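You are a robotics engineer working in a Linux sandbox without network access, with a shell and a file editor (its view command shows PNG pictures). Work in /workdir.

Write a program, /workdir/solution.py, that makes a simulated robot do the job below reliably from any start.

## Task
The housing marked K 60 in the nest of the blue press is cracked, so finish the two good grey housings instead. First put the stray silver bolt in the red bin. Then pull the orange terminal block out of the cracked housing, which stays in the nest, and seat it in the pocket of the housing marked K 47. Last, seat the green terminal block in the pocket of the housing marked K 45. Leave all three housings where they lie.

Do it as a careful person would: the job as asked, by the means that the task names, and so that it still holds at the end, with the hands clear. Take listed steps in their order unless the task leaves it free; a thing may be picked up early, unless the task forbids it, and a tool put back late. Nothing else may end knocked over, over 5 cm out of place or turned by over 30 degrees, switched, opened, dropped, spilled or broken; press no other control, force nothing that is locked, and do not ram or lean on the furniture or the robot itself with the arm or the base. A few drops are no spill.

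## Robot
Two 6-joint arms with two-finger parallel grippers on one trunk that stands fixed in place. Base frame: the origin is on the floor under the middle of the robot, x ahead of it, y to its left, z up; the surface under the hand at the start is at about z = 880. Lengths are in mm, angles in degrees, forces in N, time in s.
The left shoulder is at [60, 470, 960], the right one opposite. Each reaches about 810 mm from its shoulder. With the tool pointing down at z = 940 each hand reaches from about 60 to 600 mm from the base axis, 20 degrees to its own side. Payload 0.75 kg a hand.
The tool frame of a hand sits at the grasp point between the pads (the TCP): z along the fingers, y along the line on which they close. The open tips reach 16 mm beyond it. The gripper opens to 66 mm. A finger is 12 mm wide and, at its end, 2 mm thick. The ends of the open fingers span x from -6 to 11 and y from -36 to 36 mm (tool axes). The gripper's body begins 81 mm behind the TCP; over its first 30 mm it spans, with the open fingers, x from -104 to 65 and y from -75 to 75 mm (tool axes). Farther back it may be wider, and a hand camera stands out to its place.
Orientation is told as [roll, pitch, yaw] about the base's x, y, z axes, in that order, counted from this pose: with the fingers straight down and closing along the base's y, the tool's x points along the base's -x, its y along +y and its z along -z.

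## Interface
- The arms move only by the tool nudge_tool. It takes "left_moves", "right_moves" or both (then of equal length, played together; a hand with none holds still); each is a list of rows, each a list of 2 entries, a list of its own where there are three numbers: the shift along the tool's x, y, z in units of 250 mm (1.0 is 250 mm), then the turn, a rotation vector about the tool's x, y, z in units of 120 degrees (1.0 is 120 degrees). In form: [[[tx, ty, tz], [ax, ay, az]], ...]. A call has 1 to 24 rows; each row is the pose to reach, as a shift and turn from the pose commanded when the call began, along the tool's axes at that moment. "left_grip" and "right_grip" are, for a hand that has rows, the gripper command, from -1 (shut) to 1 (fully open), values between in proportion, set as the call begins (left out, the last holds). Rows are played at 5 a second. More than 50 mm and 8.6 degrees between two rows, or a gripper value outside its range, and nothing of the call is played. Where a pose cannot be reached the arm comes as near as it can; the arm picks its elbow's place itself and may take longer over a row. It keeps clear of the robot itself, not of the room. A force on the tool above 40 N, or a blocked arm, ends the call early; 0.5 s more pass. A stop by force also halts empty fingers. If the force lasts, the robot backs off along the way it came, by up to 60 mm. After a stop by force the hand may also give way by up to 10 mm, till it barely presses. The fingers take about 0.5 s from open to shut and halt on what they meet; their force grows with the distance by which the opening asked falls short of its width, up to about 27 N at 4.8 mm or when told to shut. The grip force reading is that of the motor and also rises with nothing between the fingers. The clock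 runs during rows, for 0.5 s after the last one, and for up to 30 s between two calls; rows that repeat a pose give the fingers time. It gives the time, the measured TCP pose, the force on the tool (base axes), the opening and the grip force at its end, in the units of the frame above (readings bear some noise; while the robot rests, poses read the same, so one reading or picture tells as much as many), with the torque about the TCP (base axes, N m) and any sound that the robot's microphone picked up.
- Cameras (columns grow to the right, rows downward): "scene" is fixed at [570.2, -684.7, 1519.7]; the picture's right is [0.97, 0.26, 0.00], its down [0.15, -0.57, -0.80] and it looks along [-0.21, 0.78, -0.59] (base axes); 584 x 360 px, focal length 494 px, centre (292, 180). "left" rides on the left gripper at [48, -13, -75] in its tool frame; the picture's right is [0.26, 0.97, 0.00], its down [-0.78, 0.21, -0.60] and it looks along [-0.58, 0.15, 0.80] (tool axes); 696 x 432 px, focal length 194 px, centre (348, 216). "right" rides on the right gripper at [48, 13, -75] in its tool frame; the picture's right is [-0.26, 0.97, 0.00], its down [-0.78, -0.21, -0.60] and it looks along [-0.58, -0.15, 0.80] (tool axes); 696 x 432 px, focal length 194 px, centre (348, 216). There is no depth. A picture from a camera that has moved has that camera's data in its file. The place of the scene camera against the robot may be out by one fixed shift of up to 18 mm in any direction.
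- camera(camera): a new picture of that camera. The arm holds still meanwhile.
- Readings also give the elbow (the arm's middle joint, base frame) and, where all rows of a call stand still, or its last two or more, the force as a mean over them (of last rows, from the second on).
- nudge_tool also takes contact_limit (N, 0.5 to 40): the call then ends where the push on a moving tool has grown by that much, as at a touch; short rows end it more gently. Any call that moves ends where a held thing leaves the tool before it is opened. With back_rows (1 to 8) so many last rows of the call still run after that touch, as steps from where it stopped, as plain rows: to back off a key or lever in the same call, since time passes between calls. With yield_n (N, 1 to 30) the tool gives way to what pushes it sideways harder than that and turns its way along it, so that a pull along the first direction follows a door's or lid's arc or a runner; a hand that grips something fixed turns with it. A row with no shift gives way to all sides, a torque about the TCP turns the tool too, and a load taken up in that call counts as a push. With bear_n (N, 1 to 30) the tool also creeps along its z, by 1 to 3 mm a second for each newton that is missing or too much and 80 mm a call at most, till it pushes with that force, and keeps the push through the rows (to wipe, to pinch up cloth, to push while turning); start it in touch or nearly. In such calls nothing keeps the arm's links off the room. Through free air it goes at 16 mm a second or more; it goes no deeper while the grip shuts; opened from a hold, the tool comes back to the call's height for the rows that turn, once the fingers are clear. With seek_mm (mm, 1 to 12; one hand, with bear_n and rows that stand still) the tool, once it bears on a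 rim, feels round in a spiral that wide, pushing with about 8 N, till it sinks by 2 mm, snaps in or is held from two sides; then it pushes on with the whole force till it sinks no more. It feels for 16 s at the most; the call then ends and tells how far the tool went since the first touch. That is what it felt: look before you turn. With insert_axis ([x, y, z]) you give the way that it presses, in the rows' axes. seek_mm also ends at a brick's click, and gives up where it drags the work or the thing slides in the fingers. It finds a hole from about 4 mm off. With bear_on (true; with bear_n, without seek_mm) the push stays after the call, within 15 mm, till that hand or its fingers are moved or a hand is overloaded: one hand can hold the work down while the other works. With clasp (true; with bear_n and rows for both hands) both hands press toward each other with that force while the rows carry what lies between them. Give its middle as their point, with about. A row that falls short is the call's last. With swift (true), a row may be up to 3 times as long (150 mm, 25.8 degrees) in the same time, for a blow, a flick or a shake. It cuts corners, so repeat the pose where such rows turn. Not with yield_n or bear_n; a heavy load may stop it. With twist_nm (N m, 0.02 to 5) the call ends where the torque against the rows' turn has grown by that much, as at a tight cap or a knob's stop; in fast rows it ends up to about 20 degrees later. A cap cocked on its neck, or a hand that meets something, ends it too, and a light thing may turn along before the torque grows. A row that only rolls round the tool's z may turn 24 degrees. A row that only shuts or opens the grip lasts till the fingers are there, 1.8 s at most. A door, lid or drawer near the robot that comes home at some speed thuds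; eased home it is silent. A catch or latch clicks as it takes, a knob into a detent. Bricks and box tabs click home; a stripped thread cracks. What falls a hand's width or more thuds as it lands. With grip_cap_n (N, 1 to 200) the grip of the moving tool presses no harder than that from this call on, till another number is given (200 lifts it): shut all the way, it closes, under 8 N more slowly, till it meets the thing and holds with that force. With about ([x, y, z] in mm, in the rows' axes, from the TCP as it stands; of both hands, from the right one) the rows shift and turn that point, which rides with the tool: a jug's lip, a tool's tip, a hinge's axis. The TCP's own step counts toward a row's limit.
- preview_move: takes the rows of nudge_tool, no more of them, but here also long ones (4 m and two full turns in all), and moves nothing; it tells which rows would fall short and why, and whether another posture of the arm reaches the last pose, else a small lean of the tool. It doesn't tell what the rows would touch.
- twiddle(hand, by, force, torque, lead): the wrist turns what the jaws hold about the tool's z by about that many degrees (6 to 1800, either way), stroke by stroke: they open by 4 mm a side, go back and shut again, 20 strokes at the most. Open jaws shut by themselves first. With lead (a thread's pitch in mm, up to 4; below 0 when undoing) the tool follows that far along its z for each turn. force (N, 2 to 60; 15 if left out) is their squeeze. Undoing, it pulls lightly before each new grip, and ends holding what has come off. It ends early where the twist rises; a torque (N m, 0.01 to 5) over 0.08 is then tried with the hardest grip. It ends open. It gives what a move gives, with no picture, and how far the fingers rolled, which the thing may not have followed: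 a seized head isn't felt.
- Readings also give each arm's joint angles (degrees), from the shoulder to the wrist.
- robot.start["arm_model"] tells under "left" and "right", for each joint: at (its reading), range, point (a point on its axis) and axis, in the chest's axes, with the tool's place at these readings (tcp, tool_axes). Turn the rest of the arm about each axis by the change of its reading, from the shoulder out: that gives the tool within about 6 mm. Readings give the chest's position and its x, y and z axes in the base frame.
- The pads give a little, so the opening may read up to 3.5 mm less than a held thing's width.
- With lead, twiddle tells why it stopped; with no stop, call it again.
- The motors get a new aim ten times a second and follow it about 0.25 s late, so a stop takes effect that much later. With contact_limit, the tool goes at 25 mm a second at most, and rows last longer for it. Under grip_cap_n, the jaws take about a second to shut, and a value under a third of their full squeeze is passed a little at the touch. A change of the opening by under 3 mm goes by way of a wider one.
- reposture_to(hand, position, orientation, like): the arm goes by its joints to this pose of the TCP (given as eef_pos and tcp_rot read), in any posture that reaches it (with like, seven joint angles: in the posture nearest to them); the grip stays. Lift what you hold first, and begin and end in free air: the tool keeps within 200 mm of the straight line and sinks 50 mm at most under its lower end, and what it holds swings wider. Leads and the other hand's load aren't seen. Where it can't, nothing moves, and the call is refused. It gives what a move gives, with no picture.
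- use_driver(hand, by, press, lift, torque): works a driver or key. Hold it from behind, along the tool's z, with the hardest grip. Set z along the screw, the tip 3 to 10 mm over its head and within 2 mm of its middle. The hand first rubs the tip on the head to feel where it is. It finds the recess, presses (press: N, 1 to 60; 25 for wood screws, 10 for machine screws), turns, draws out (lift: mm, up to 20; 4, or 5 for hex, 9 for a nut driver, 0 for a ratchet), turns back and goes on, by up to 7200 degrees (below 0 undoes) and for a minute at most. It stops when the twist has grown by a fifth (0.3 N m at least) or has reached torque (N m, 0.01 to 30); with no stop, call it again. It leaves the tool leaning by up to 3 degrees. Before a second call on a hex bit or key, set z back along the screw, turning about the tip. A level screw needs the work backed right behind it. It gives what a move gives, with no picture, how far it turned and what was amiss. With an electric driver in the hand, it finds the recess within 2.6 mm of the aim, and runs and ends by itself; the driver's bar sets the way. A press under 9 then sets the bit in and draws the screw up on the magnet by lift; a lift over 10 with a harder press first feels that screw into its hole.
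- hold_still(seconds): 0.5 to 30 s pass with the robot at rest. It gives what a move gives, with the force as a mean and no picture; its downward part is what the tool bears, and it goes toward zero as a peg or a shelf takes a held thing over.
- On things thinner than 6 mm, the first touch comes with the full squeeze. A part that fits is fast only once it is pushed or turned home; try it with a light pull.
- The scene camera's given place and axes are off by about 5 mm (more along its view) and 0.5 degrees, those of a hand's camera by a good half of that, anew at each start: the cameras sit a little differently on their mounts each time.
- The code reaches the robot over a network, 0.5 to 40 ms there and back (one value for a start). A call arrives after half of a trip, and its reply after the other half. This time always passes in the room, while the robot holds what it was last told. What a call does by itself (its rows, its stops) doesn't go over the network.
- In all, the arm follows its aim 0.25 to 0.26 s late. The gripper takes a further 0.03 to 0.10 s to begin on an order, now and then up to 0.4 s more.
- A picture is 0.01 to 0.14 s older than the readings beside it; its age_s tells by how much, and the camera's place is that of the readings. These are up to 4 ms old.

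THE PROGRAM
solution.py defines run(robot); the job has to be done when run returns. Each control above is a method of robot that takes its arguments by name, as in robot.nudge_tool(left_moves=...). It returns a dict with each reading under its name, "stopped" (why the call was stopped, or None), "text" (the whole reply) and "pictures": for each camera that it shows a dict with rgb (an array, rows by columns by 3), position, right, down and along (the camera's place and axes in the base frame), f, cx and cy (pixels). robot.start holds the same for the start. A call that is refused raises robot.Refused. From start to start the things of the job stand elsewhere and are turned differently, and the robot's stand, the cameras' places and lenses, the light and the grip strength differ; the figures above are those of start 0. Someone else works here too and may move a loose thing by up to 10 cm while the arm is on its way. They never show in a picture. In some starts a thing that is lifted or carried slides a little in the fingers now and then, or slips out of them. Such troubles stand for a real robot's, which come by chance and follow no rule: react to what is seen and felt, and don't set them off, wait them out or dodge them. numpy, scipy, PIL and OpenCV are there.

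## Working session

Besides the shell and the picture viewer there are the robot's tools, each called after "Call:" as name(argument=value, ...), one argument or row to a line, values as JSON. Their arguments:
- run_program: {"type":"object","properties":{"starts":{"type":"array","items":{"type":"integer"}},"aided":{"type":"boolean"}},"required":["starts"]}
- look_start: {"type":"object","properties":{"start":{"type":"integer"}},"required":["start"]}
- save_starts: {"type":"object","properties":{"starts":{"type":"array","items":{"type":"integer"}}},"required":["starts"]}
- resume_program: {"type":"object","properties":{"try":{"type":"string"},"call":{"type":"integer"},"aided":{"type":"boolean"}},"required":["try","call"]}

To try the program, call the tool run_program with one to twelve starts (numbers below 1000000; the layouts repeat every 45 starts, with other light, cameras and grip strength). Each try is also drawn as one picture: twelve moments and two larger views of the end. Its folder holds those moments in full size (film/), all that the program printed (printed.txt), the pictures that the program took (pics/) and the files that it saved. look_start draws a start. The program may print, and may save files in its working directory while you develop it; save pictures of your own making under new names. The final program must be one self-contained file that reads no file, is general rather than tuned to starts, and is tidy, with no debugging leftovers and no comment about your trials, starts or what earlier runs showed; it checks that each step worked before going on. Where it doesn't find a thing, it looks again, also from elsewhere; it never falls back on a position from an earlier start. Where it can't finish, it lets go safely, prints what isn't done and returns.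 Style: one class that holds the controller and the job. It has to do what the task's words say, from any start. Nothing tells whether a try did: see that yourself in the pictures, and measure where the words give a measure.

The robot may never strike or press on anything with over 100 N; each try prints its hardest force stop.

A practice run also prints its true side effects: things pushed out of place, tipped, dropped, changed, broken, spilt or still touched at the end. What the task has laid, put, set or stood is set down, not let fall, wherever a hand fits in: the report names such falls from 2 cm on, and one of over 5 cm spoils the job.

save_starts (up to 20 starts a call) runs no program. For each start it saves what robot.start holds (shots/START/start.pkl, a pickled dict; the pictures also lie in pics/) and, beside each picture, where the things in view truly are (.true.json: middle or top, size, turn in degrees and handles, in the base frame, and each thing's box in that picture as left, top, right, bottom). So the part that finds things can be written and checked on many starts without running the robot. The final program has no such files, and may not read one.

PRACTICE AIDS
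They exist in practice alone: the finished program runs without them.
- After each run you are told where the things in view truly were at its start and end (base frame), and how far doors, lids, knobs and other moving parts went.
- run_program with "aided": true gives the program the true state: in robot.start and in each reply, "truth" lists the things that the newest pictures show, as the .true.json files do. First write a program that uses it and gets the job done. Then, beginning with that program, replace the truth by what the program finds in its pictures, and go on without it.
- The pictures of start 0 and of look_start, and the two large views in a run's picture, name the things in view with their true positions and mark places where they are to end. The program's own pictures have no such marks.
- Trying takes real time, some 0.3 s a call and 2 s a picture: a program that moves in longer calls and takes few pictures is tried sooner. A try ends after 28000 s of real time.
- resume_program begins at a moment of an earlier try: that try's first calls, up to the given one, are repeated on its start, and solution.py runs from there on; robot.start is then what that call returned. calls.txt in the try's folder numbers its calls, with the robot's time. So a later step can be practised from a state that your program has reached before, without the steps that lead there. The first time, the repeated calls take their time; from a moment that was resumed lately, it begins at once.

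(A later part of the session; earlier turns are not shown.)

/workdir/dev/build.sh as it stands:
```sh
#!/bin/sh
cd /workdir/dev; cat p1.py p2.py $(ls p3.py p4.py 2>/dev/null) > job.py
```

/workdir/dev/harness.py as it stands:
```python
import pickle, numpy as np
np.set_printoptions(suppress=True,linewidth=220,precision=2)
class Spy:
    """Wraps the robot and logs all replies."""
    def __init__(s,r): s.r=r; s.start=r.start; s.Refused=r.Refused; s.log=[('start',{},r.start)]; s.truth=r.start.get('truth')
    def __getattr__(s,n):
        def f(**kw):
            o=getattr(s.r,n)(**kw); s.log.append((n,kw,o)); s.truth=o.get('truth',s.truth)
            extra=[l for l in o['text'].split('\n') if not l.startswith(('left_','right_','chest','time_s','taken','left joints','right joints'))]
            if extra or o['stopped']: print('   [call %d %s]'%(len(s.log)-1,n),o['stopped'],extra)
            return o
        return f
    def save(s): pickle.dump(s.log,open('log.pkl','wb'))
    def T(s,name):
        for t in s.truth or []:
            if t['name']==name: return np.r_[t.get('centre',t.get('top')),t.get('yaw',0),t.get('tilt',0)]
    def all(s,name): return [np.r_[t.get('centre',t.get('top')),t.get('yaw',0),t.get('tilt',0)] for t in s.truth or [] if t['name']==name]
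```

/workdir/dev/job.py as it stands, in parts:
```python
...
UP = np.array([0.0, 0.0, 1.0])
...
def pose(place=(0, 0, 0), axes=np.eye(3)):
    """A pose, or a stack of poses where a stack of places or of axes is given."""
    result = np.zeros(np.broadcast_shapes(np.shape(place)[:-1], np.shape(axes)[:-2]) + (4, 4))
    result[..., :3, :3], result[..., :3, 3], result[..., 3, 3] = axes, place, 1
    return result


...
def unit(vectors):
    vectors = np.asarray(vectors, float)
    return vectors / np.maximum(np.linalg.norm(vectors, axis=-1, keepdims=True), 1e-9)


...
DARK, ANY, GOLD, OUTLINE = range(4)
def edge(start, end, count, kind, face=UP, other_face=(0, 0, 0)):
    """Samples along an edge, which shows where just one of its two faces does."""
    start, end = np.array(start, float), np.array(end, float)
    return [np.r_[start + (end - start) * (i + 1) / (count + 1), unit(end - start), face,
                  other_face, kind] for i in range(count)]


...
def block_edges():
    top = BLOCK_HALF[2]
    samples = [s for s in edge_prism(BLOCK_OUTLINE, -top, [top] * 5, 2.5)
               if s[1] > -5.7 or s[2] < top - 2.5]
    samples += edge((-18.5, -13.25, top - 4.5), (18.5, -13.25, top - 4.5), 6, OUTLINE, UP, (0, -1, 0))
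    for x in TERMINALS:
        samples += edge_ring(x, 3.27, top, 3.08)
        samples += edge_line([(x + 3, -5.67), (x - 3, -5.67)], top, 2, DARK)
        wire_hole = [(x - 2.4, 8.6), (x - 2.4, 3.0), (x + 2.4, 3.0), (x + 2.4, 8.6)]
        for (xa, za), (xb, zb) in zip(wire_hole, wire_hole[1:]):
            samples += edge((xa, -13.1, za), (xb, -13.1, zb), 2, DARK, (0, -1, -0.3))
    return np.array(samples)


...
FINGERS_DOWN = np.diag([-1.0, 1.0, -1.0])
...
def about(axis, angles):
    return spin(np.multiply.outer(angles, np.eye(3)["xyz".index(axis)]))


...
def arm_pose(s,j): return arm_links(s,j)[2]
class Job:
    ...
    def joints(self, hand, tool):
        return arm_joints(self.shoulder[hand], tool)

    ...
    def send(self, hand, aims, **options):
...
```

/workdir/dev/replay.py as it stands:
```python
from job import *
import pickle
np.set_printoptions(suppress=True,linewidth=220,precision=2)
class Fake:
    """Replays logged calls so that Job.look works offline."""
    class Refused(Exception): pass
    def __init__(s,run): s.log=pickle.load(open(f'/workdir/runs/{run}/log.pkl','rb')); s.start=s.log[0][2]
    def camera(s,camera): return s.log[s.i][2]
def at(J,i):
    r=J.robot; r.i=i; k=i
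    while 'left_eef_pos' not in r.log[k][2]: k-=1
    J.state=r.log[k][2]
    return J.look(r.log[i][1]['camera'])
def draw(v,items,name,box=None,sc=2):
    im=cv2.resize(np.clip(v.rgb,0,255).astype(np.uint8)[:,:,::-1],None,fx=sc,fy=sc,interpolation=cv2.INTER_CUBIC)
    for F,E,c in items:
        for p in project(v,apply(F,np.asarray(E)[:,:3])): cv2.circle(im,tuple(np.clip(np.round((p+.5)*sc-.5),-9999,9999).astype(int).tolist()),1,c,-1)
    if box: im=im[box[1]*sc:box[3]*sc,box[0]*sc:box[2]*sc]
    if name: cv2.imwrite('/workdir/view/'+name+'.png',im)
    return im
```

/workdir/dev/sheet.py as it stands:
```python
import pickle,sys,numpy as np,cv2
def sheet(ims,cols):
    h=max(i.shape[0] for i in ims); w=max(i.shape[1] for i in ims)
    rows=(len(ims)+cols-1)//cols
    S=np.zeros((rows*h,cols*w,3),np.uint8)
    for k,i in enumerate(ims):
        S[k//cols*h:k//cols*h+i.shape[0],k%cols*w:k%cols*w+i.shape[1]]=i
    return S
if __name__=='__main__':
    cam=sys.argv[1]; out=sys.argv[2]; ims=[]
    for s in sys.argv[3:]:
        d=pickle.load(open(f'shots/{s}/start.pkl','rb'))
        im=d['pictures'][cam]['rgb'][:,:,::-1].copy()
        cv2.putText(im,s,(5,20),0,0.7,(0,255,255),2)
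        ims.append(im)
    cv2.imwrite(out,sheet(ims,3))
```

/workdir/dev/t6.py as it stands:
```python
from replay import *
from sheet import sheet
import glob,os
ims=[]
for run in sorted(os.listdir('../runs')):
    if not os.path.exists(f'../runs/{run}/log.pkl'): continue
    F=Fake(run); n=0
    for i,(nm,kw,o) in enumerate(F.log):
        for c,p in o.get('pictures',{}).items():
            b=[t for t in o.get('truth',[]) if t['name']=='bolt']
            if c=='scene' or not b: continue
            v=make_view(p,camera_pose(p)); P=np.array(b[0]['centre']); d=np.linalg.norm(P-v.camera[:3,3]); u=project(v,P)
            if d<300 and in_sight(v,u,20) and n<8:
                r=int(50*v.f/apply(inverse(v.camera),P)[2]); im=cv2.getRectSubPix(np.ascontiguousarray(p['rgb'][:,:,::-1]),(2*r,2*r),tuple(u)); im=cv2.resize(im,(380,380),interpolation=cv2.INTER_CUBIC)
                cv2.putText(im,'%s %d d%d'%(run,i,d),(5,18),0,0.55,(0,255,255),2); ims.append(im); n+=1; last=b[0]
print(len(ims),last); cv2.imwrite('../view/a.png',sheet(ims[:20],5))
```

View /workdir/view/a.png

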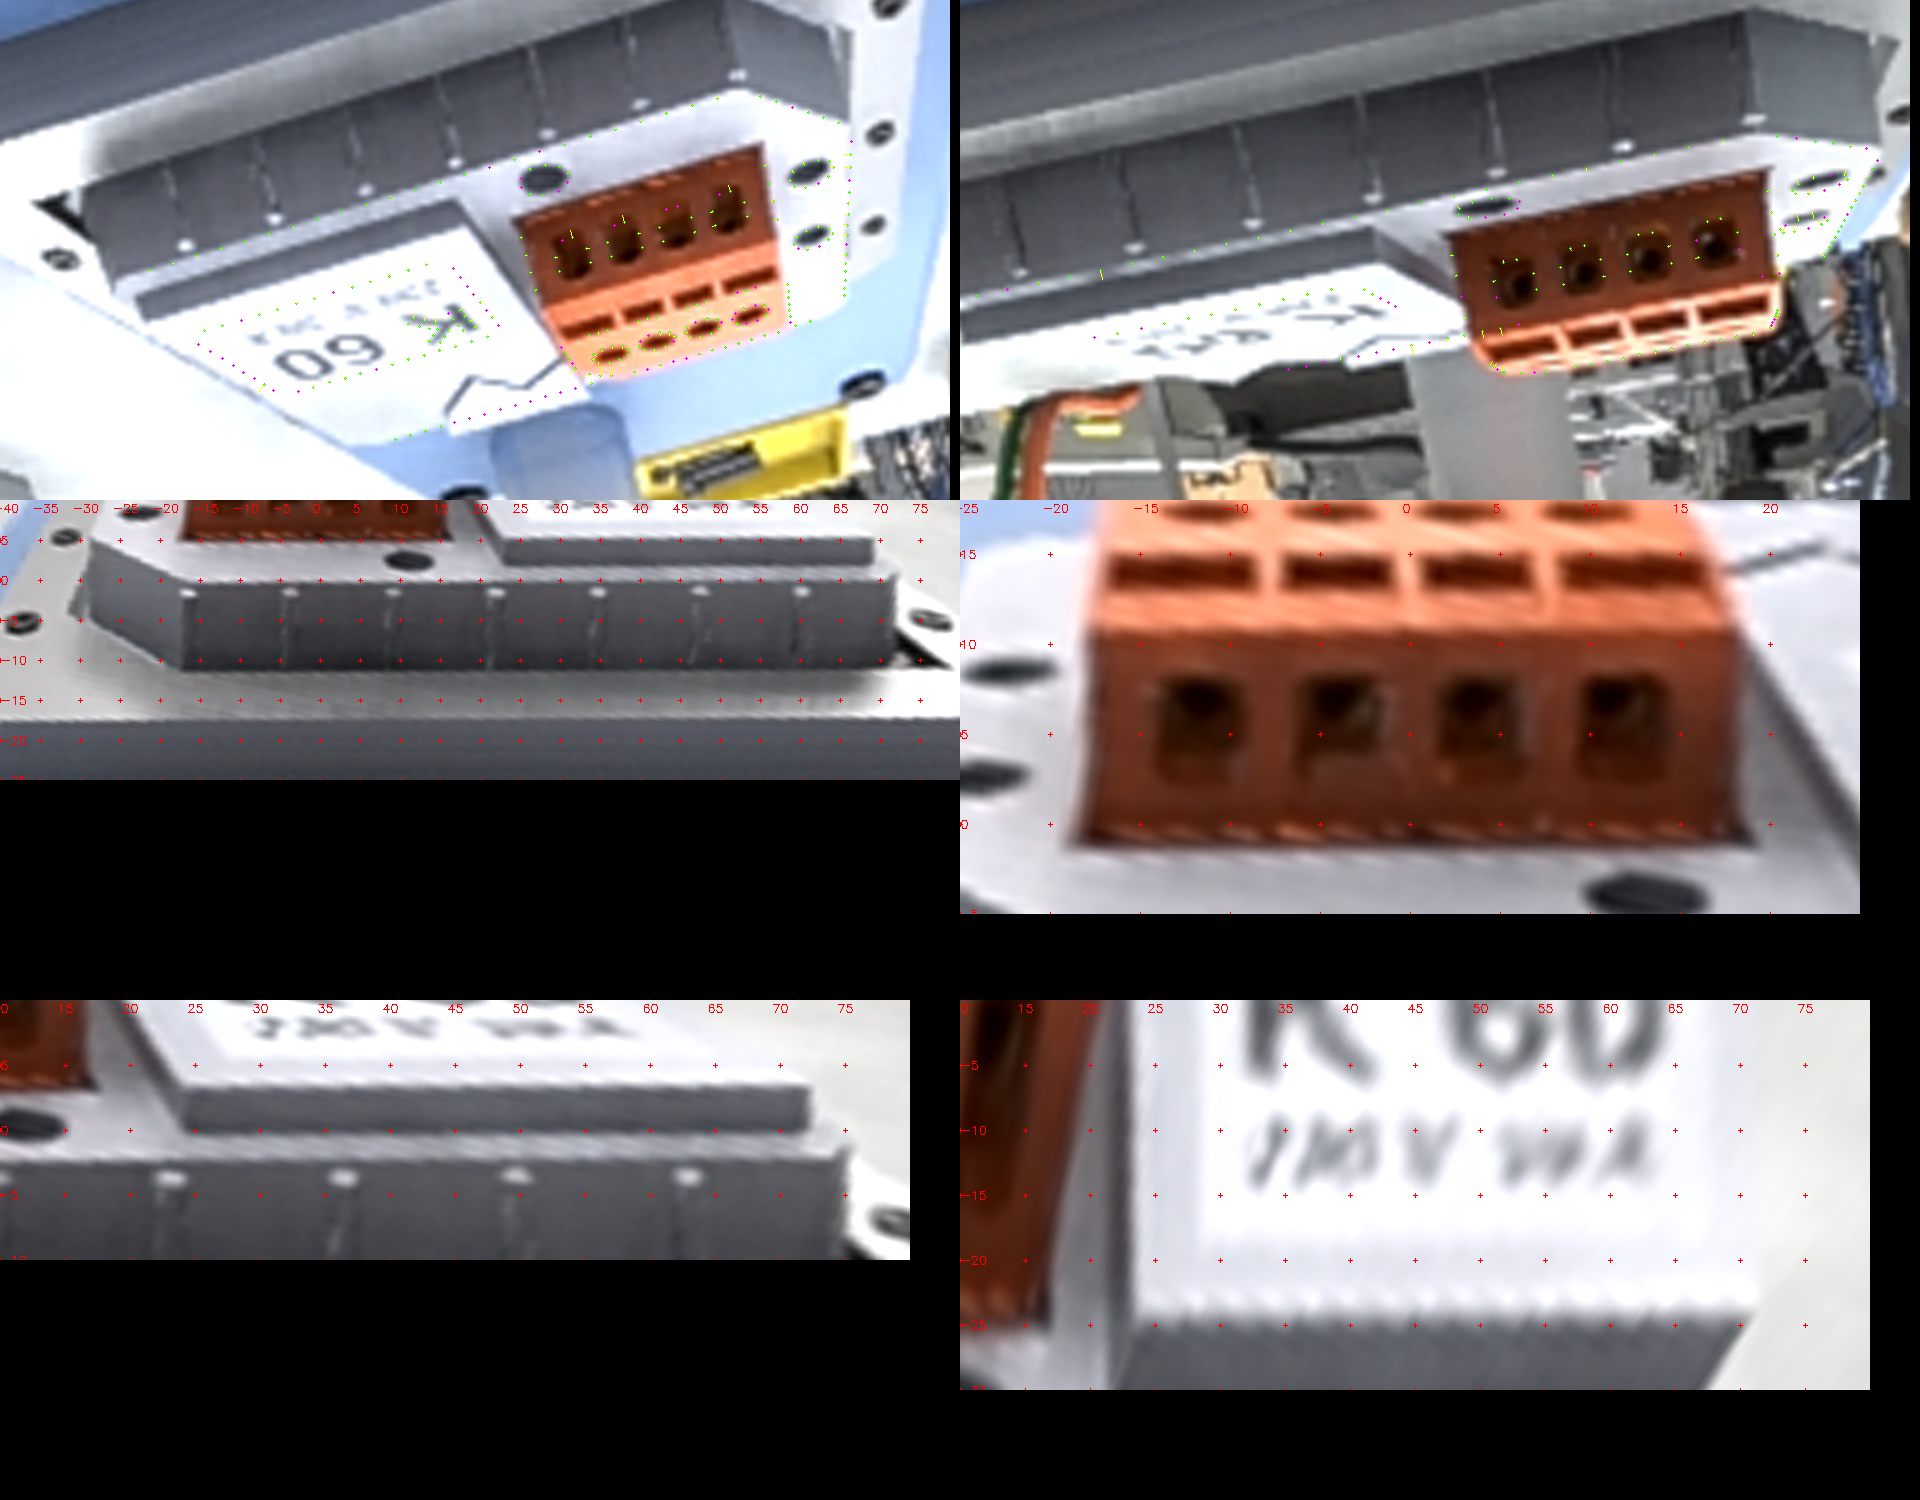

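```bash
cd /workdir/dev; python - <<'E'
s=open('p1.py').read()
s=s.replace('''    samples += edge((-18.5, -13.25, top - 4.5), (18.5, -13.25, top - 4.5), 6, OUTLINE, UP, (0, -1, 0))
''','''    samples += edge((-18.5, -13, top - 3), (18.5, -13, top - 3), 6, OUTLINE, UP, (0, -1, 0))
''')
s=s.replace("wire_hole = [(x - 2.4, 8.6), (x - 2.4, 3.0), (x + 2.4, 3.0), (x + 2.4, 8.6)]","wire_hole = [(x - 2.4, 8.3), (x - 2.4, 2.6), (x + 2.4, 2.6), (x + 2.4, 8.3)]")
open('p1.py','w').write(s)
E
sh build.sh; cat > ../solution.py <<'E'
import sys; sys.path.insert(0,'/workdir/dev')
from job import *
from harness import *
def run(robot):
    r=Spy(robot)
    try: go(r)
    finally: r.save(); print(' '*3000)
def go(r):
    J=Job(r)
    def travel(h,*gs):
        rows=[]; a=J.joints(h,J.aim[h])
        for g in gs:
            b=J.joints(h,g)-(0,1.2,0,0,0,0); n=int(np.abs((b-a)*[2,2,1.5,1,1,1]).sum()/8.5)+1
            rows+=[arm_pose(J.shoulder[h],a+(b-a)*(k+1)/n) for k in range(n)]; a=b
        J.send(h,rows+rows[-1:]*2); r.camera(camera=h)
    K=r.T('K 47 pocket'); P=np.array([420,K[1]+42,900]); G=[t for t in r.all('terminal block') if t[2]<900][0]
    def at(p,yaw,tilt=0): return pose(p,about('z',yaw)@FINGERS_DOWN@about('y',-tilt))
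    travel('right',at(P+(0,-20,110),0))
    travel('right',at(P+(0,-30,75),62))
    travel('right',at(P+(0,-30,50),62,15))
    travel('right',at(P+(0,-30,100),62),at(P+(0,-20,100),170))
    az=np.degrees(np.arctan2(G[1]-470,G[0]-60)); u=np.r_[unit(G[:2]-(60,470)),0]; d=np.linalg.norm(G[:2]-(60,470)); tilt=max(0,(d-520)*.27)
    travel('left',at(G[:3]+(0,0,110)-u*(20+tilt),az,tilt))
    travel('left',at(G[:3]+(0,0,85)-u*(10+tilt*.6),az,tilt))
E
```

```text
(no output)
```

Call:
run_program(
  starts=[0,6,21,26,12,23,15,11],
  aided=true,
)

```text
start 0: the program ran to its end; ended at 26 s after 14 calls; force stops 0; side effects: none; picture: runs/011_start0/film.png
truly, at the start (base frame, mm): bolt middle [411.0, -170.0, 888.0], turned -155.0 degrees; red reject bin middle [468.0, -52.0, 920.0], turned -94.0 degrees; terminal block middle [658.0, -28.0, 931.0], turned -90.0 degrees; K 47 pocket top [418.0, -209.0, 888.0], turned -90.0 degrees; terminal block middle [621.0, 72.0, 893.0], turned -59.0 degrees; K 45 pocket top [276.0, 158.0, 888.0], turned -3.0 degrees; switch housing middle [299.0, 169.0, 892.0], turned -3.0 degrees; switch housing middle [430.0, -231.0, 892.0], turned -90.0 degrees; press lever middle [679.0, -32.0, 1196.0], turned to -0.0 degrees (shut 0.0, open 70.0); press ram middle [684.0, -77.0, 1074.0], slid to -0.0 (shut -1.0, open 52.0)
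truly, at the end (base frame, mm): bolt middle [411.0, -170.0, 888.0], turned -155.0 degrees; red reject bin middle [468.0, -52.0, 920.0], turned -94.0 degrees; terminal block middle [658.0, -28.0, 931.0], turned -90.0 degrees; K 47 pocket top [418.0, -209.0, 888.0], turned -90.0 degrees; terminal block middle [621.0, 72.0, 893.0], turned -59.0 degrees; switch housing middle [430.0, -231.0, 892.0], turned -90.0 degrees; cracked housing middle [670.0, -50.0, 922.0], turned -90.0 degrees; batch card middle [720.0, 190.0, 880.0], turned -86.0 degrees; marking die middle [684.0, -77.0, 987.0], slid to -0.0 (shut 0.0, open 11.0); press ram middle [684.0, -77.0, 1074.0], slid to -0.0 (shut -1.0, open 52.0); press lever middle [679.0, -32.0, 1196.0], turned to -0.0 degrees (shut 0.0, open 70.0); switch housing middle [299.0, 169.0, 892.0], turned -3.0 degrees; rubber stamp middle [910.0, 90.0, 919.0], turned -90.0 degrees; ink pad middle [900.0, 230.0, 888.0], turned -90.0 degrees; cap screw middle [921.0, -51.0, 889.0], turned -91.0 degrees; yellow screw tray middle [930.0, -40.0, 890.0], turned -90.0 degrees
truly, parts that move: press lever turns from 0 (shut) to 70 (open) degrees: -0 at the start, -0 to -0 on the way, -0 at the end; press ram slides from -1 (shut) to 52 (open) mm: -0 at the start, -0 to -0 on the way, -0 at the end; test fixture tilting table turns from 0 (shut) to 65 (open) degrees: 0 at the start, 0 to 0 on the way, 0 at the end; marking die slides from 0 (shut) to 11 (open) mm: -0 at the start, -0 to -0 on the way, -0 at the end

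start 6: the program ran to its end; ended at 25 s after 14 calls; force stops 0; side effects: none; picture: runs/011_start6/film.png
truly, at the start (base frame, mm): bolt middle [402.0, -167.0, 889.0], turned -155.0 degrees; red reject bin middle [397.0, -45.0, 920.0], turned 81.0 degrees; terminal block middle [658.0, -28.0, 931.0], turned -90.0 degrees; K 47 pocket top [418.0, -209.0, 888.0], turned -90.0 degrees; terminal block middle [635.0, 207.0, 893.0], turned -159.0 degrees; K 45 pocket top [519.0, 144.0, 888.0], turned 85.0 degrees; switch housing middle [430.0, -231.0, 892.0], turned -90.0 degrees; switch housing middle [509.0, 167.0, 892.0], turned 85.0 degrees; press lever middle [679.0, -32.0, 1196.0], turned to -0.0 degrees (shut 0.0, open 70.0); press ram middle [684.0, -77.0, 1074.0], slid to -0.0 (shut -1.0, open 52.0)
truly, at the end (base frame, mm): bolt middle [402.0, -167.0, 889.0], turned -155.0 degrees; red reject bin middle [397.0, -45.0, 920.0], turned 81.0 degrees; terminal block middle [658.0, -28.0, 931.0], turned -90.0 degrees; K 47 pocket top [418.0, -209.0, 888.0], turned -90.0 degrees; terminal block middle [635.0, 207.0, 893.0], turned -159.0 degrees; K 45 pocket top [519.0, 144.0, 888.0], turned 85.0 degrees; switch housing middle [430.0, -231.0, 892.0], turned -90.0 degrees; switch housing middle [509.0, 167.0, 892.0], turned 85.0 degrees; batch card middle [720.0, 190.0, 880.0], turned -86.0 degrees; cracked housing middle [670.0, -50.0, 922.0], turned -90.0 degrees; ink pad middle [900.0, 230.0, 888.0], turned -90.0 degrees; press ram middle [684.0, -77.0, 1074.0], slid to -0.0 (shut -1.0, open 52.0); press lever middle [679.0, -32.0, 1196.0], turned to -0.0 degrees (shut 0.0, open 70.0); rubber stamp middle [910.0, 90.0, 919.0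], turned -90.0 degrees; yellow screw tray middle [930.0, -40.0, 890.0], turned -90.0 degrees; cap screw middle [921.0, -51.0, 889.0], turned -91.0 degrees
truly, parts that move: press lever turns from 0 (shut) to 70 (open) degrees: -0 at the start, -0 to -0 on the way, -0 at the end; press ram slides from -1 (shut) to 52 (open) mm: -0 at the start, -0 to -0 on the way, -0 at the end; test fixture tilting table turns from 0 (shut) to 65 (open) degrees: 0 at the start, 0 to 0 on the way, 0 at the end; marking die slides from 0 (shut) to 11 (open) mm: -0 at the start, -0 to -0 on the way, -0 at the end

start 21: the program ran to its end; ended at 23 s after 13 calls; force stops 0; side effects: none; picture: runs/011_start21/film.png
truly, at the start (base frame, mm): bolt middle [421.0, -171.0, 904.0], turned -102.0 degrees; red reject bin middle [431.0, -47.0, 920.0], turned 171.0 degrees; terminal block middle [658.0, -28.0, 931.0], turned -90.0 degrees; K 47 pocket top [418.0, -209.0, 888.0], turned -90.0 degrees; terminal block middle [533.0, 127.0, 893.0], turned 17.0 degrees; K 45 pocket top [512.0, 253.0, 888.0], turned 41.0 degrees; switch housing middle [430.0, -231.0, 892.0], turned -90.0 degrees; switch housing middle [521.0, 277.0, 892.0], turned 41.0 degrees; press ram middle [684.0, -77.0, 1074.0], slid to -0.0 (shut -1.0, open 52.0); press lever middle [679.0, -32.0, 1196.0], turned to -0.0 degrees (shut 0.0, open 70.0)
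truly, at the end (base frame, mm): bolt middle [421.0, -171.0, 904.0], turned -102.0 degrees; red reject bin middle [431.0, -47.0, 920.0], turned 171.0 degrees; terminal block middle [658.0, -28.0, 931.0], turned -90.0 degrees; K 47 pocket top [418.0, -209.0, 888.0], turned -90.0 degrees; terminal block middle [533.0, 127.0, 893.0], turned 17.0 degrees; K 45 pocket top [512.0, 253.0, 888.0], turned 41.0 degrees; switch housing middle [430.0, -231.0, 892.0], turned -90.0 degrees; switch housing middle [521.0, 277.0, 892.0], turned 41.0 degrees; batch card middle [720.0, 190.0, 880.0], turned -86.0 degrees; cracked housing middle [670.0, -50.0, 922.0], turned -90.0 degrees; marking die middle [684.0, -77.0, 987.0], slid to -0.0 (shut 0.0, open 11.0); press ram middle [684.0, -77.0, 1074.0], slid to -0.0 (shut -1.0, open 52.0); press lever middle [679.0, -32.0, 1196.0], turned to -0.0 degrees (shut 0.0, open 70.0); ink pad middle [900.0, 230.0, 888.0], turned -90.0 degrees; rubber stamp middle [910.0, 90.0, 919.0], turned -90.0 degrees; cap screw middle [901.0, -45.0, 889.0], turned -90.0 degrees
truly, parts that move: press ram slides from -1 (shut) to 52 (open) mm: -0 at the start, -0 to -0 on the way, -0 at the end; press lever turns from 0 (shut) to 70 (open) degrees: -0 at the start, -0 to -0 on the way, -0 at the end; marking die slides from 0 (shut) to 11 (open) mm: -0 at the start, -0 to -0 on the way, -0 at the end; test fixture tilting table turns from 0 (shut) to 65 (open) degrees: 0 at the start, 0 to 0 on the way, 0 at the end

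start 26: the program ran to its end; ended at 25 s after 14 calls; force stops 0; side effects: none; picture: runs/011_start26/film.png
truly, at the start (base frame, mm): bolt middle [425.0, -264.0, 901.0], turned -105.0 degrees; red reject bin middle [408.0, -141.0, 920.0], turned -82.0 degrees; terminal block middle [658.0, -128.0, 931.0], turned -90.0 degrees; K 47 pocket top [418.0, -309.0, 888.0], turned -90.0 degrees; terminal block middle [463.0, 164.0, 893.0], turned -179.0 degrees; K 45 pocket top [302.0, 110.0, 888.0], turned -45.0 degrees; switch housing middle [326.0, 103.0, 892.0], turned -45.0 degrees; switch housing middle [430.0, -331.0, 892.0], turned -90.0 degrees; press lever middle [679.0, -132.0, 1196.0], turned to -0.0 degrees (shut 0.0, open 70.0); press ram middle [684.0, -177.0, 1074.0], slid to -0.0 (shut -1.0, open 52.0); cracked housing middle [670.0, -150.0, 922.0], turned -90.0 degrees
truly, at the end (base frame, mm): bolt middle [425.0, -264.0, 901.0], turned -105.0 degrees; red reject bin middle [408.0, -141.0, 920.0], turned -82.0 degrees; terminal block middle [658.0, -128.0, 931.0], turned -90.0 degrees; K 47 pocket top [418.0, -309.0, 888.0], turned -90.0 degrees; terminal block middle [463.0, 164.0, 893.0], turned -179.0 degrees; K 45 pocket top [302.0, 110.0, 888.0], turned -45.0 degrees; switch housing middle [430.0, -331.0, 892.0], turned -90.0 degrees; switch housing middle [326.0, 103.0, 892.0], turned -45.0 degrees; marking die middle [684.0, -177.0, 987.0], slid to -0.0 (shut 0.0, open 11.0); press ram middle [684.0, -177.0, 1074.0], slid to -0.0 (shut -1.0, open 52.0); cracked housing middle [670.0, -150.0, 922.0], turned -90.0 degrees; batch card middle [720.0, 90.0, 880.0], turned -86.0 degrees; press lever middle [679.0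, -132.0, 1196.0], turned to -0.0 degrees (shut 0.0, open 70.0); ink pad middle [900.0, 130.0, 888.0], turned -90.0 degrees
truly, parts that move: press lever turns from 0 (shut) to 70 (open) degrees: -0 at the start, -0 to -0 on the way, -0 at the end; press ram slides from -1 (shut) to 52 (open) mm: -0 at the start, -0 to -0 on the way, -0 at the end; test fixture tilting table turns from 0 (shut) to 65 (open) degrees: 0 at the start, 0 to 0 on the way, 0 at the end; marking die slides from 0 (shut) to 11 (open) mm: -0 at the start, -0 to -0 on the way, -0 at the end

start 12: the program ran to its end; ended at 25 s after 14 calls; force stops 0; side effects: none; picture: runs/011_start12/film.png
truly, at the start (base frame, mm): bolt middle [424.0, -160.0, 899.0], turned -117.0 degrees; red reject bin middle [448.0, -36.0, 920.0], turned 158.0 degrees; terminal block middle [658.0, -28.0, 931.0], turned -90.0 degrees; K 47 pocket top [418.0, -209.0, 888.0], turned -90.0 degrees; terminal block middle [634.0, 288.0, 893.0], turned -175.0 degrees; K 45 pocket top [453.0, 233.0, 888.0], turned 171.0 degrees; switch housing middle [429.0, 224.0, 892.0], turned 171.0 degrees; switch housing middle [430.0, -231.0, 892.0], turned -90.0 degrees; press lever middle [679.0, -32.0, 1196.0], turned to -0.0 degrees (shut 0.0, open 70.0); press ram middle [684.0, -77.0, 1074.0], slid to -0.0 (shut -1.0, open 52.0)
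truly, at the end (base frame, mm): bolt middle [424.0, -160.0, 899.0], turned -117.0 degrees; red reject bin middle [448.0, -36.0, 920.0], turned 158.0 degrees; terminal block middle [658.0, -28.0, 931.0], turned -90.0 degrees; K 47 pocket top [418.0, -209.0, 888.0], turned -90.0 degrees; terminal block middle [634.0, 288.0, 893.0], turned -175.0 degrees; K 45 pocket top [453.0, 233.0, 888.0], turned 171.0 degrees; switch housing middle [430.0, -231.0, 892.0], turned -90.0 degrees; batch card middle [720.0, 190.0, 880.0], turned -86.0 degrees; switch housing middle [429.0, 224.0, 892.0], turned 171.0 degrees; press ram middle [684.0, -77.0, 1074.0], slid to -0.0 (shut -1.0, open 52.0); cracked housing middle [670.0, -50.0, 922.0], turned -90.0 degrees; ink pad middle [900.0, 230.0, 888.0], turned -90.0 degrees; press lever middle [679.0, -32.0, 1196.0], turned to -0.0 degrees (shut 0.0, open 70.0); rubber stamp middle [910.0, 90.0, 919.0], turned -90.0 degrees
truly, parts that move: press lever turns from 0 (shut) to 70 (open) degrees: -0 at the start, -0 to -0 on the way, -0 at the end; press ram slides from -1 (shut) to 52 (open) mm: -0 at the start, -0 to -0 on the way, -0 at the end; test fixture tilting table turns from 0 (shut) to 65 (open) degrees: 0 at the start, 0 to 0 on the way, 0 at the end; marking die slides from 0 (shut) to 11 (open) mm: -0 at the start, -0 to -0 on the way, -0 at the end

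start 23: the program ran to its end; ended at 23 s after 13 calls; force stops 0; side effects: none; picture: runs/011_start23/film.png
truly, at the start (base frame, mm): bolt middle [424.0, -160.0, 899.0], turned -118.0 degrees; red reject bin middle [453.0, -29.0, 920.0], turned -113.0 degrees; terminal block middle [658.0, -28.0, 931.0], turned -90.0 degrees; K 47 pocket top [418.0, -209.0, 888.0], turned -90.0 degrees; terminal block middle [482.0, 142.0, 893.0], turned 49.0 degrees; K 45 pocket top [339.0, 272.0, 888.0], turned -82.0 degrees; switch housing middle [354.0, 252.0, 892.0], turned -82.0 degrees; switch housing middle [430.0, -231.0, 892.0], turned -90.0 degrees; press lever middle [679.0, -32.0, 1196.0], turned to -0.0 degrees (shut 0.0, open 70.0); press ram middle [684.0, -77.0, 1074.0], slid to -0.0 (shut -1.0, open 52.0)
truly, at the end (base frame, mm): bolt middle [424.0, -160.0, 899.0], turned -118.0 degrees; red reject bin middle [453.0, -29.0, 920.0], turned -113.0 degrees; terminal block middle [658.0, -28.0, 931.0], turned -90.0 degrees; K 47 pocket top [418.0, -209.0, 888.0], turned -90.0 degrees; terminal block middle [482.0, 142.0, 893.0], turned 49.0 degrees; switch housing middle [430.0, -231.0, 892.0], turned -90.0 degrees; switch housing middle [354.0, 252.0, 892.0], turned -82.0 degrees; batch card middle [720.0, 190.0, 880.0], turned -86.0 degrees; marking die middle [684.0, -77.0, 987.0], slid to -0.0 (shut 0.0, open 11.0); cracked housing middle [670.0, -50.0, 922.0], turned -90.0 degrees; press ram middle [684.0, -77.0, 1074.0], slid to -0.0 (shut -1.0, open 52.0); press lever middle [679.0, -32.0, 1196.0], turned to -0.0 degrees (shut 0.0, open 70.0); ink pad middle [900.0, 230.0, 888.0], turned -90.0 degrees
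truly, parts that move: press lever turns from 0 (shut) to 70 (open) degrees: -0 at the start, -0 to -0 on the way, -0 at the end; press ram slides from -1 (shut) to 52 (open) mm: -0 at the start, -0 to -0 on the way, -0 at the end; test fixture clamp turns from 90 (shut) to 0 (open) degrees: 0 at the start, 0 to 0 on the way, 0 at the end; test fixture tilting table turns from 0 (shut) to 65 (open) degrees: 0 at the start, 0 to 0 on the way, 0 at the end; marking die slides from 0 (shut) to 11 (open) mm: -0 at the start, -0 to -0 on the way, -0 at the end

start 15: the program ran to its end; ended at 27 s after 14 calls; force stops 0; side effects: none; picture: runs/011_start15/film.png
truly, at the start (base frame, mm): bolt middle [424.0, -260.0, 899.0], turned -118.0 degrees; red reject bin middle [407.0, -115.0, 920.0], turned 30.0 degrees; terminal block middle [658.0, -128.0, 931.0], turned -90.0 degrees; K 47 pocket top [418.0, -309.0, 888.0], turned -90.0 degrees; terminal block middle [574.0, -37.0, 893.0], turned 24.0 degrees; K 45 pocket top [468.0, 165.0, 888.0], turned -20.0 degrees; switch housing middle [430.0, -331.0, 892.0], turned -90.0 degrees; press ram middle [684.0, -177.0, 1074.0], slid to -0.0 (shut -1.0, open 52.0); press lever middle [679.0, -132.0, 1196.0], turned to -0.0 degrees (shut 0.0, open 70.0); switch housing middle [493.0, 169.0, 892.0], turned -20.0 degrees
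truly, at the end (base frame, mm): bolt middle [424.0, -260.0, 899.0], turned -118.0 degrees; red reject bin middle [407.0, -115.0, 920.0], turned 30.0 degrees; terminal block middle [658.0, -128.0, 931.0], turned -90.0 degrees; K 47 pocket top [418.0, -309.0, 888.0], turned -90.0 degrees; terminal block middle [574.0, -37.0, 893.0], turned 24.0 degrees; K 45 pocket top [468.0, 165.0, 888.0], turned -20.0 degrees; switch housing middle [430.0, -331.0, 892.0], turned -90.0 degrees; switch housing middle [493.0, 169.0, 892.0], turned -20.0 degrees; cracked housing middle [670.0, -150.0, 922.0], turned -90.0 degrees; marking die middle [684.0, -177.0, 987.0], slid to -0.0 (shut 0.0, open 11.0); batch card middle [720.0, 90.0, 880.0], turned -86.0 degrees; press ram middle [684.0, -177.0, 1074.0], slid to -0.0 (shut -1.0, open 52.0); press lever middle [679.0, -132.0, 1196.0], turned to -0.0 degrees (shut 0.0, open 70.0); rubber stamp middle [910.0, -10.0, 919.0], turned -90.0 degrees; ink pad middle [900.0, 130.0, 888.0], turned -90.0 degrees; test fixture clamp middle [638.0, -613.0, 1064.0], turned to 0.0 degrees (shut 90.0, open 0.0)
truly, parts that move: press ram slides from -1 (shut) to 52 (open) mm: -0 at the start, -0 to -0 on the way, -0 at the end; press lever turns from 0 (shut) to 70 (open) degrees: -0 at the start, -0 to -0 on the way, -0 at the end; test fixture clamp turns from 90 (shut) to 0 (open) degrees: 0 at the start, 0 to 0 on the way, 0 at the end; test fixture tilting table turns from 0 (shut) to 65 (open) degrees: 0 at the start, 0 to 0 on the way, 0 at the end; marking die slides from 0 (shut) to 11 (open) mm: -0 at the start, -0 to -0 on the way, -0 at the end

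start 11: the program ran to its end; ended at 25 s after 14 calls; force stops 0; side effects: none; picture: runs/011_start11/film.png
truly, at the start (base frame, mm): bolt middle [424.0, -60.0, 899.0], turned -118.0 degrees; red reject bin middle [395.0, 98.0, 920.0], turned -82.0 degrees; terminal block middle [658.0, 72.0, 931.0], turned -90.0 degrees; K 47 pocket top [418.0, -109.0, 888.0], turned -90.0 degrees; terminal block middle [595.0, 161.0, 893.0], turned -38.0 degrees; K 45 pocket top [541.0, 355.0, 888.0], turned 116.0 degrees; switch housing middle [430.0, -131.0, 892.0], turned -90.0 degrees; press lever middle [679.0, 68.0, 1196.0], turned to -0.0 degrees (shut 0.0, open 70.0); press ram middle [684.0, 23.0, 1074.0], slid to -0.0 (shut -1.0, open 52.0); switch housing middle [520.0, 370.0, 892.0], turned 116.0 degrees
truly, at the end (base frame, mm): bolt middle [424.0, -60.0, 899.0], turned -118.0 degrees; red reject bin middle [395.0, 98.0, 920.0], turned -82.0 degrees; terminal block middle [658.0, 72.0, 931.0], turned -90.0 degrees; K 47 pocket top [418.0, -109.0, 888.0], turned -90.0 degrees; terminal block middle [595.0, 161.0, 893.0], turned -38.0 degrees; K 45 pocket top [541.0, 355.0, 888.0], turned 116.0 degrees; switch housing middle [430.0, -131.0, 892.0], turned -90.0 degrees; cracked housing middle [670.0, 50.0, 922.0], turned -90.0 degrees; press ram middle [684.0, 23.0, 1074.0], slid to -0.0 (shut -1.0, open 52.0); batch card middle [720.0, 290.0, 880.0], turned -86.0 degrees; switch housing middle [520.0, 370.0, 892.0], turned 116.0 degrees; press lever middle [679.0, 68.0, 1196.0], turned to -0.0 degrees (shut 0.0, open 70.0); rubber stamp middle [910.0, 190.0, 919.0], turned -90.0 degrees; ink pad middle [900.0, 330.0, 888.0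], turned -90.0 degrees; cap screw middle [901.0, 55.0, 889.0], turned -90.0 degrees; cap screw middle [921.0, 49.0, 889.0], turned -91.0 degrees
truly, parts that move: press lever turns from 0 (shut) to 70 (open) degrees: -0 at the start, -0 to -0 on the way, -0 at the end; press ram slides from -1 (shut) to 52 (open) mm: -0 at the start, -0 to -0 on the way, -0 at the end; marking die slides from 0 (shut) to 11 (open) mm: -0 at the start, -0 to -0 on the way, -0 at the end; test fixture clamp turns from 90 (shut) to 0 (open) degrees: 0 at the start, 0 to 0 on the way, 0 at the end; test fixture tilting table turns from 0 (shut) to 65 (open) degrees: 0 at the start, 0 to 0 on the way, 0 at the end
```

```bash
cd /workdir/dev; sed -i "s/for run in sorted(os.listdir('..\/runs')):/for run in sorted(os.listdir('..\/runs'))[-8:]:/; s/n<8/n<4 and c=='right' and i>0/; s/(380,380)/(240,240)/; s/ims\[:20\],5/ims,8/; s/int(50\*v.f/int(45*v.f/" t6.py; python t6.py; ls ../runs
```

```text
32 {'name': 'bolt', 'centre': [402.0, -167.0, 889.0], 'size': [58.0, 20.0, 17.0], 'yaw': -155.0, 'tilt': 0, 'foot_top_z': [880.0, 897.0]}
003_start3
004_start3
005_start26
006_start1
007_start8
008_start17
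009_start17
010_start3
011_start0
011_start11
011_start12
011_start15
011_start21
011_start23
011_start26
011_start6
```

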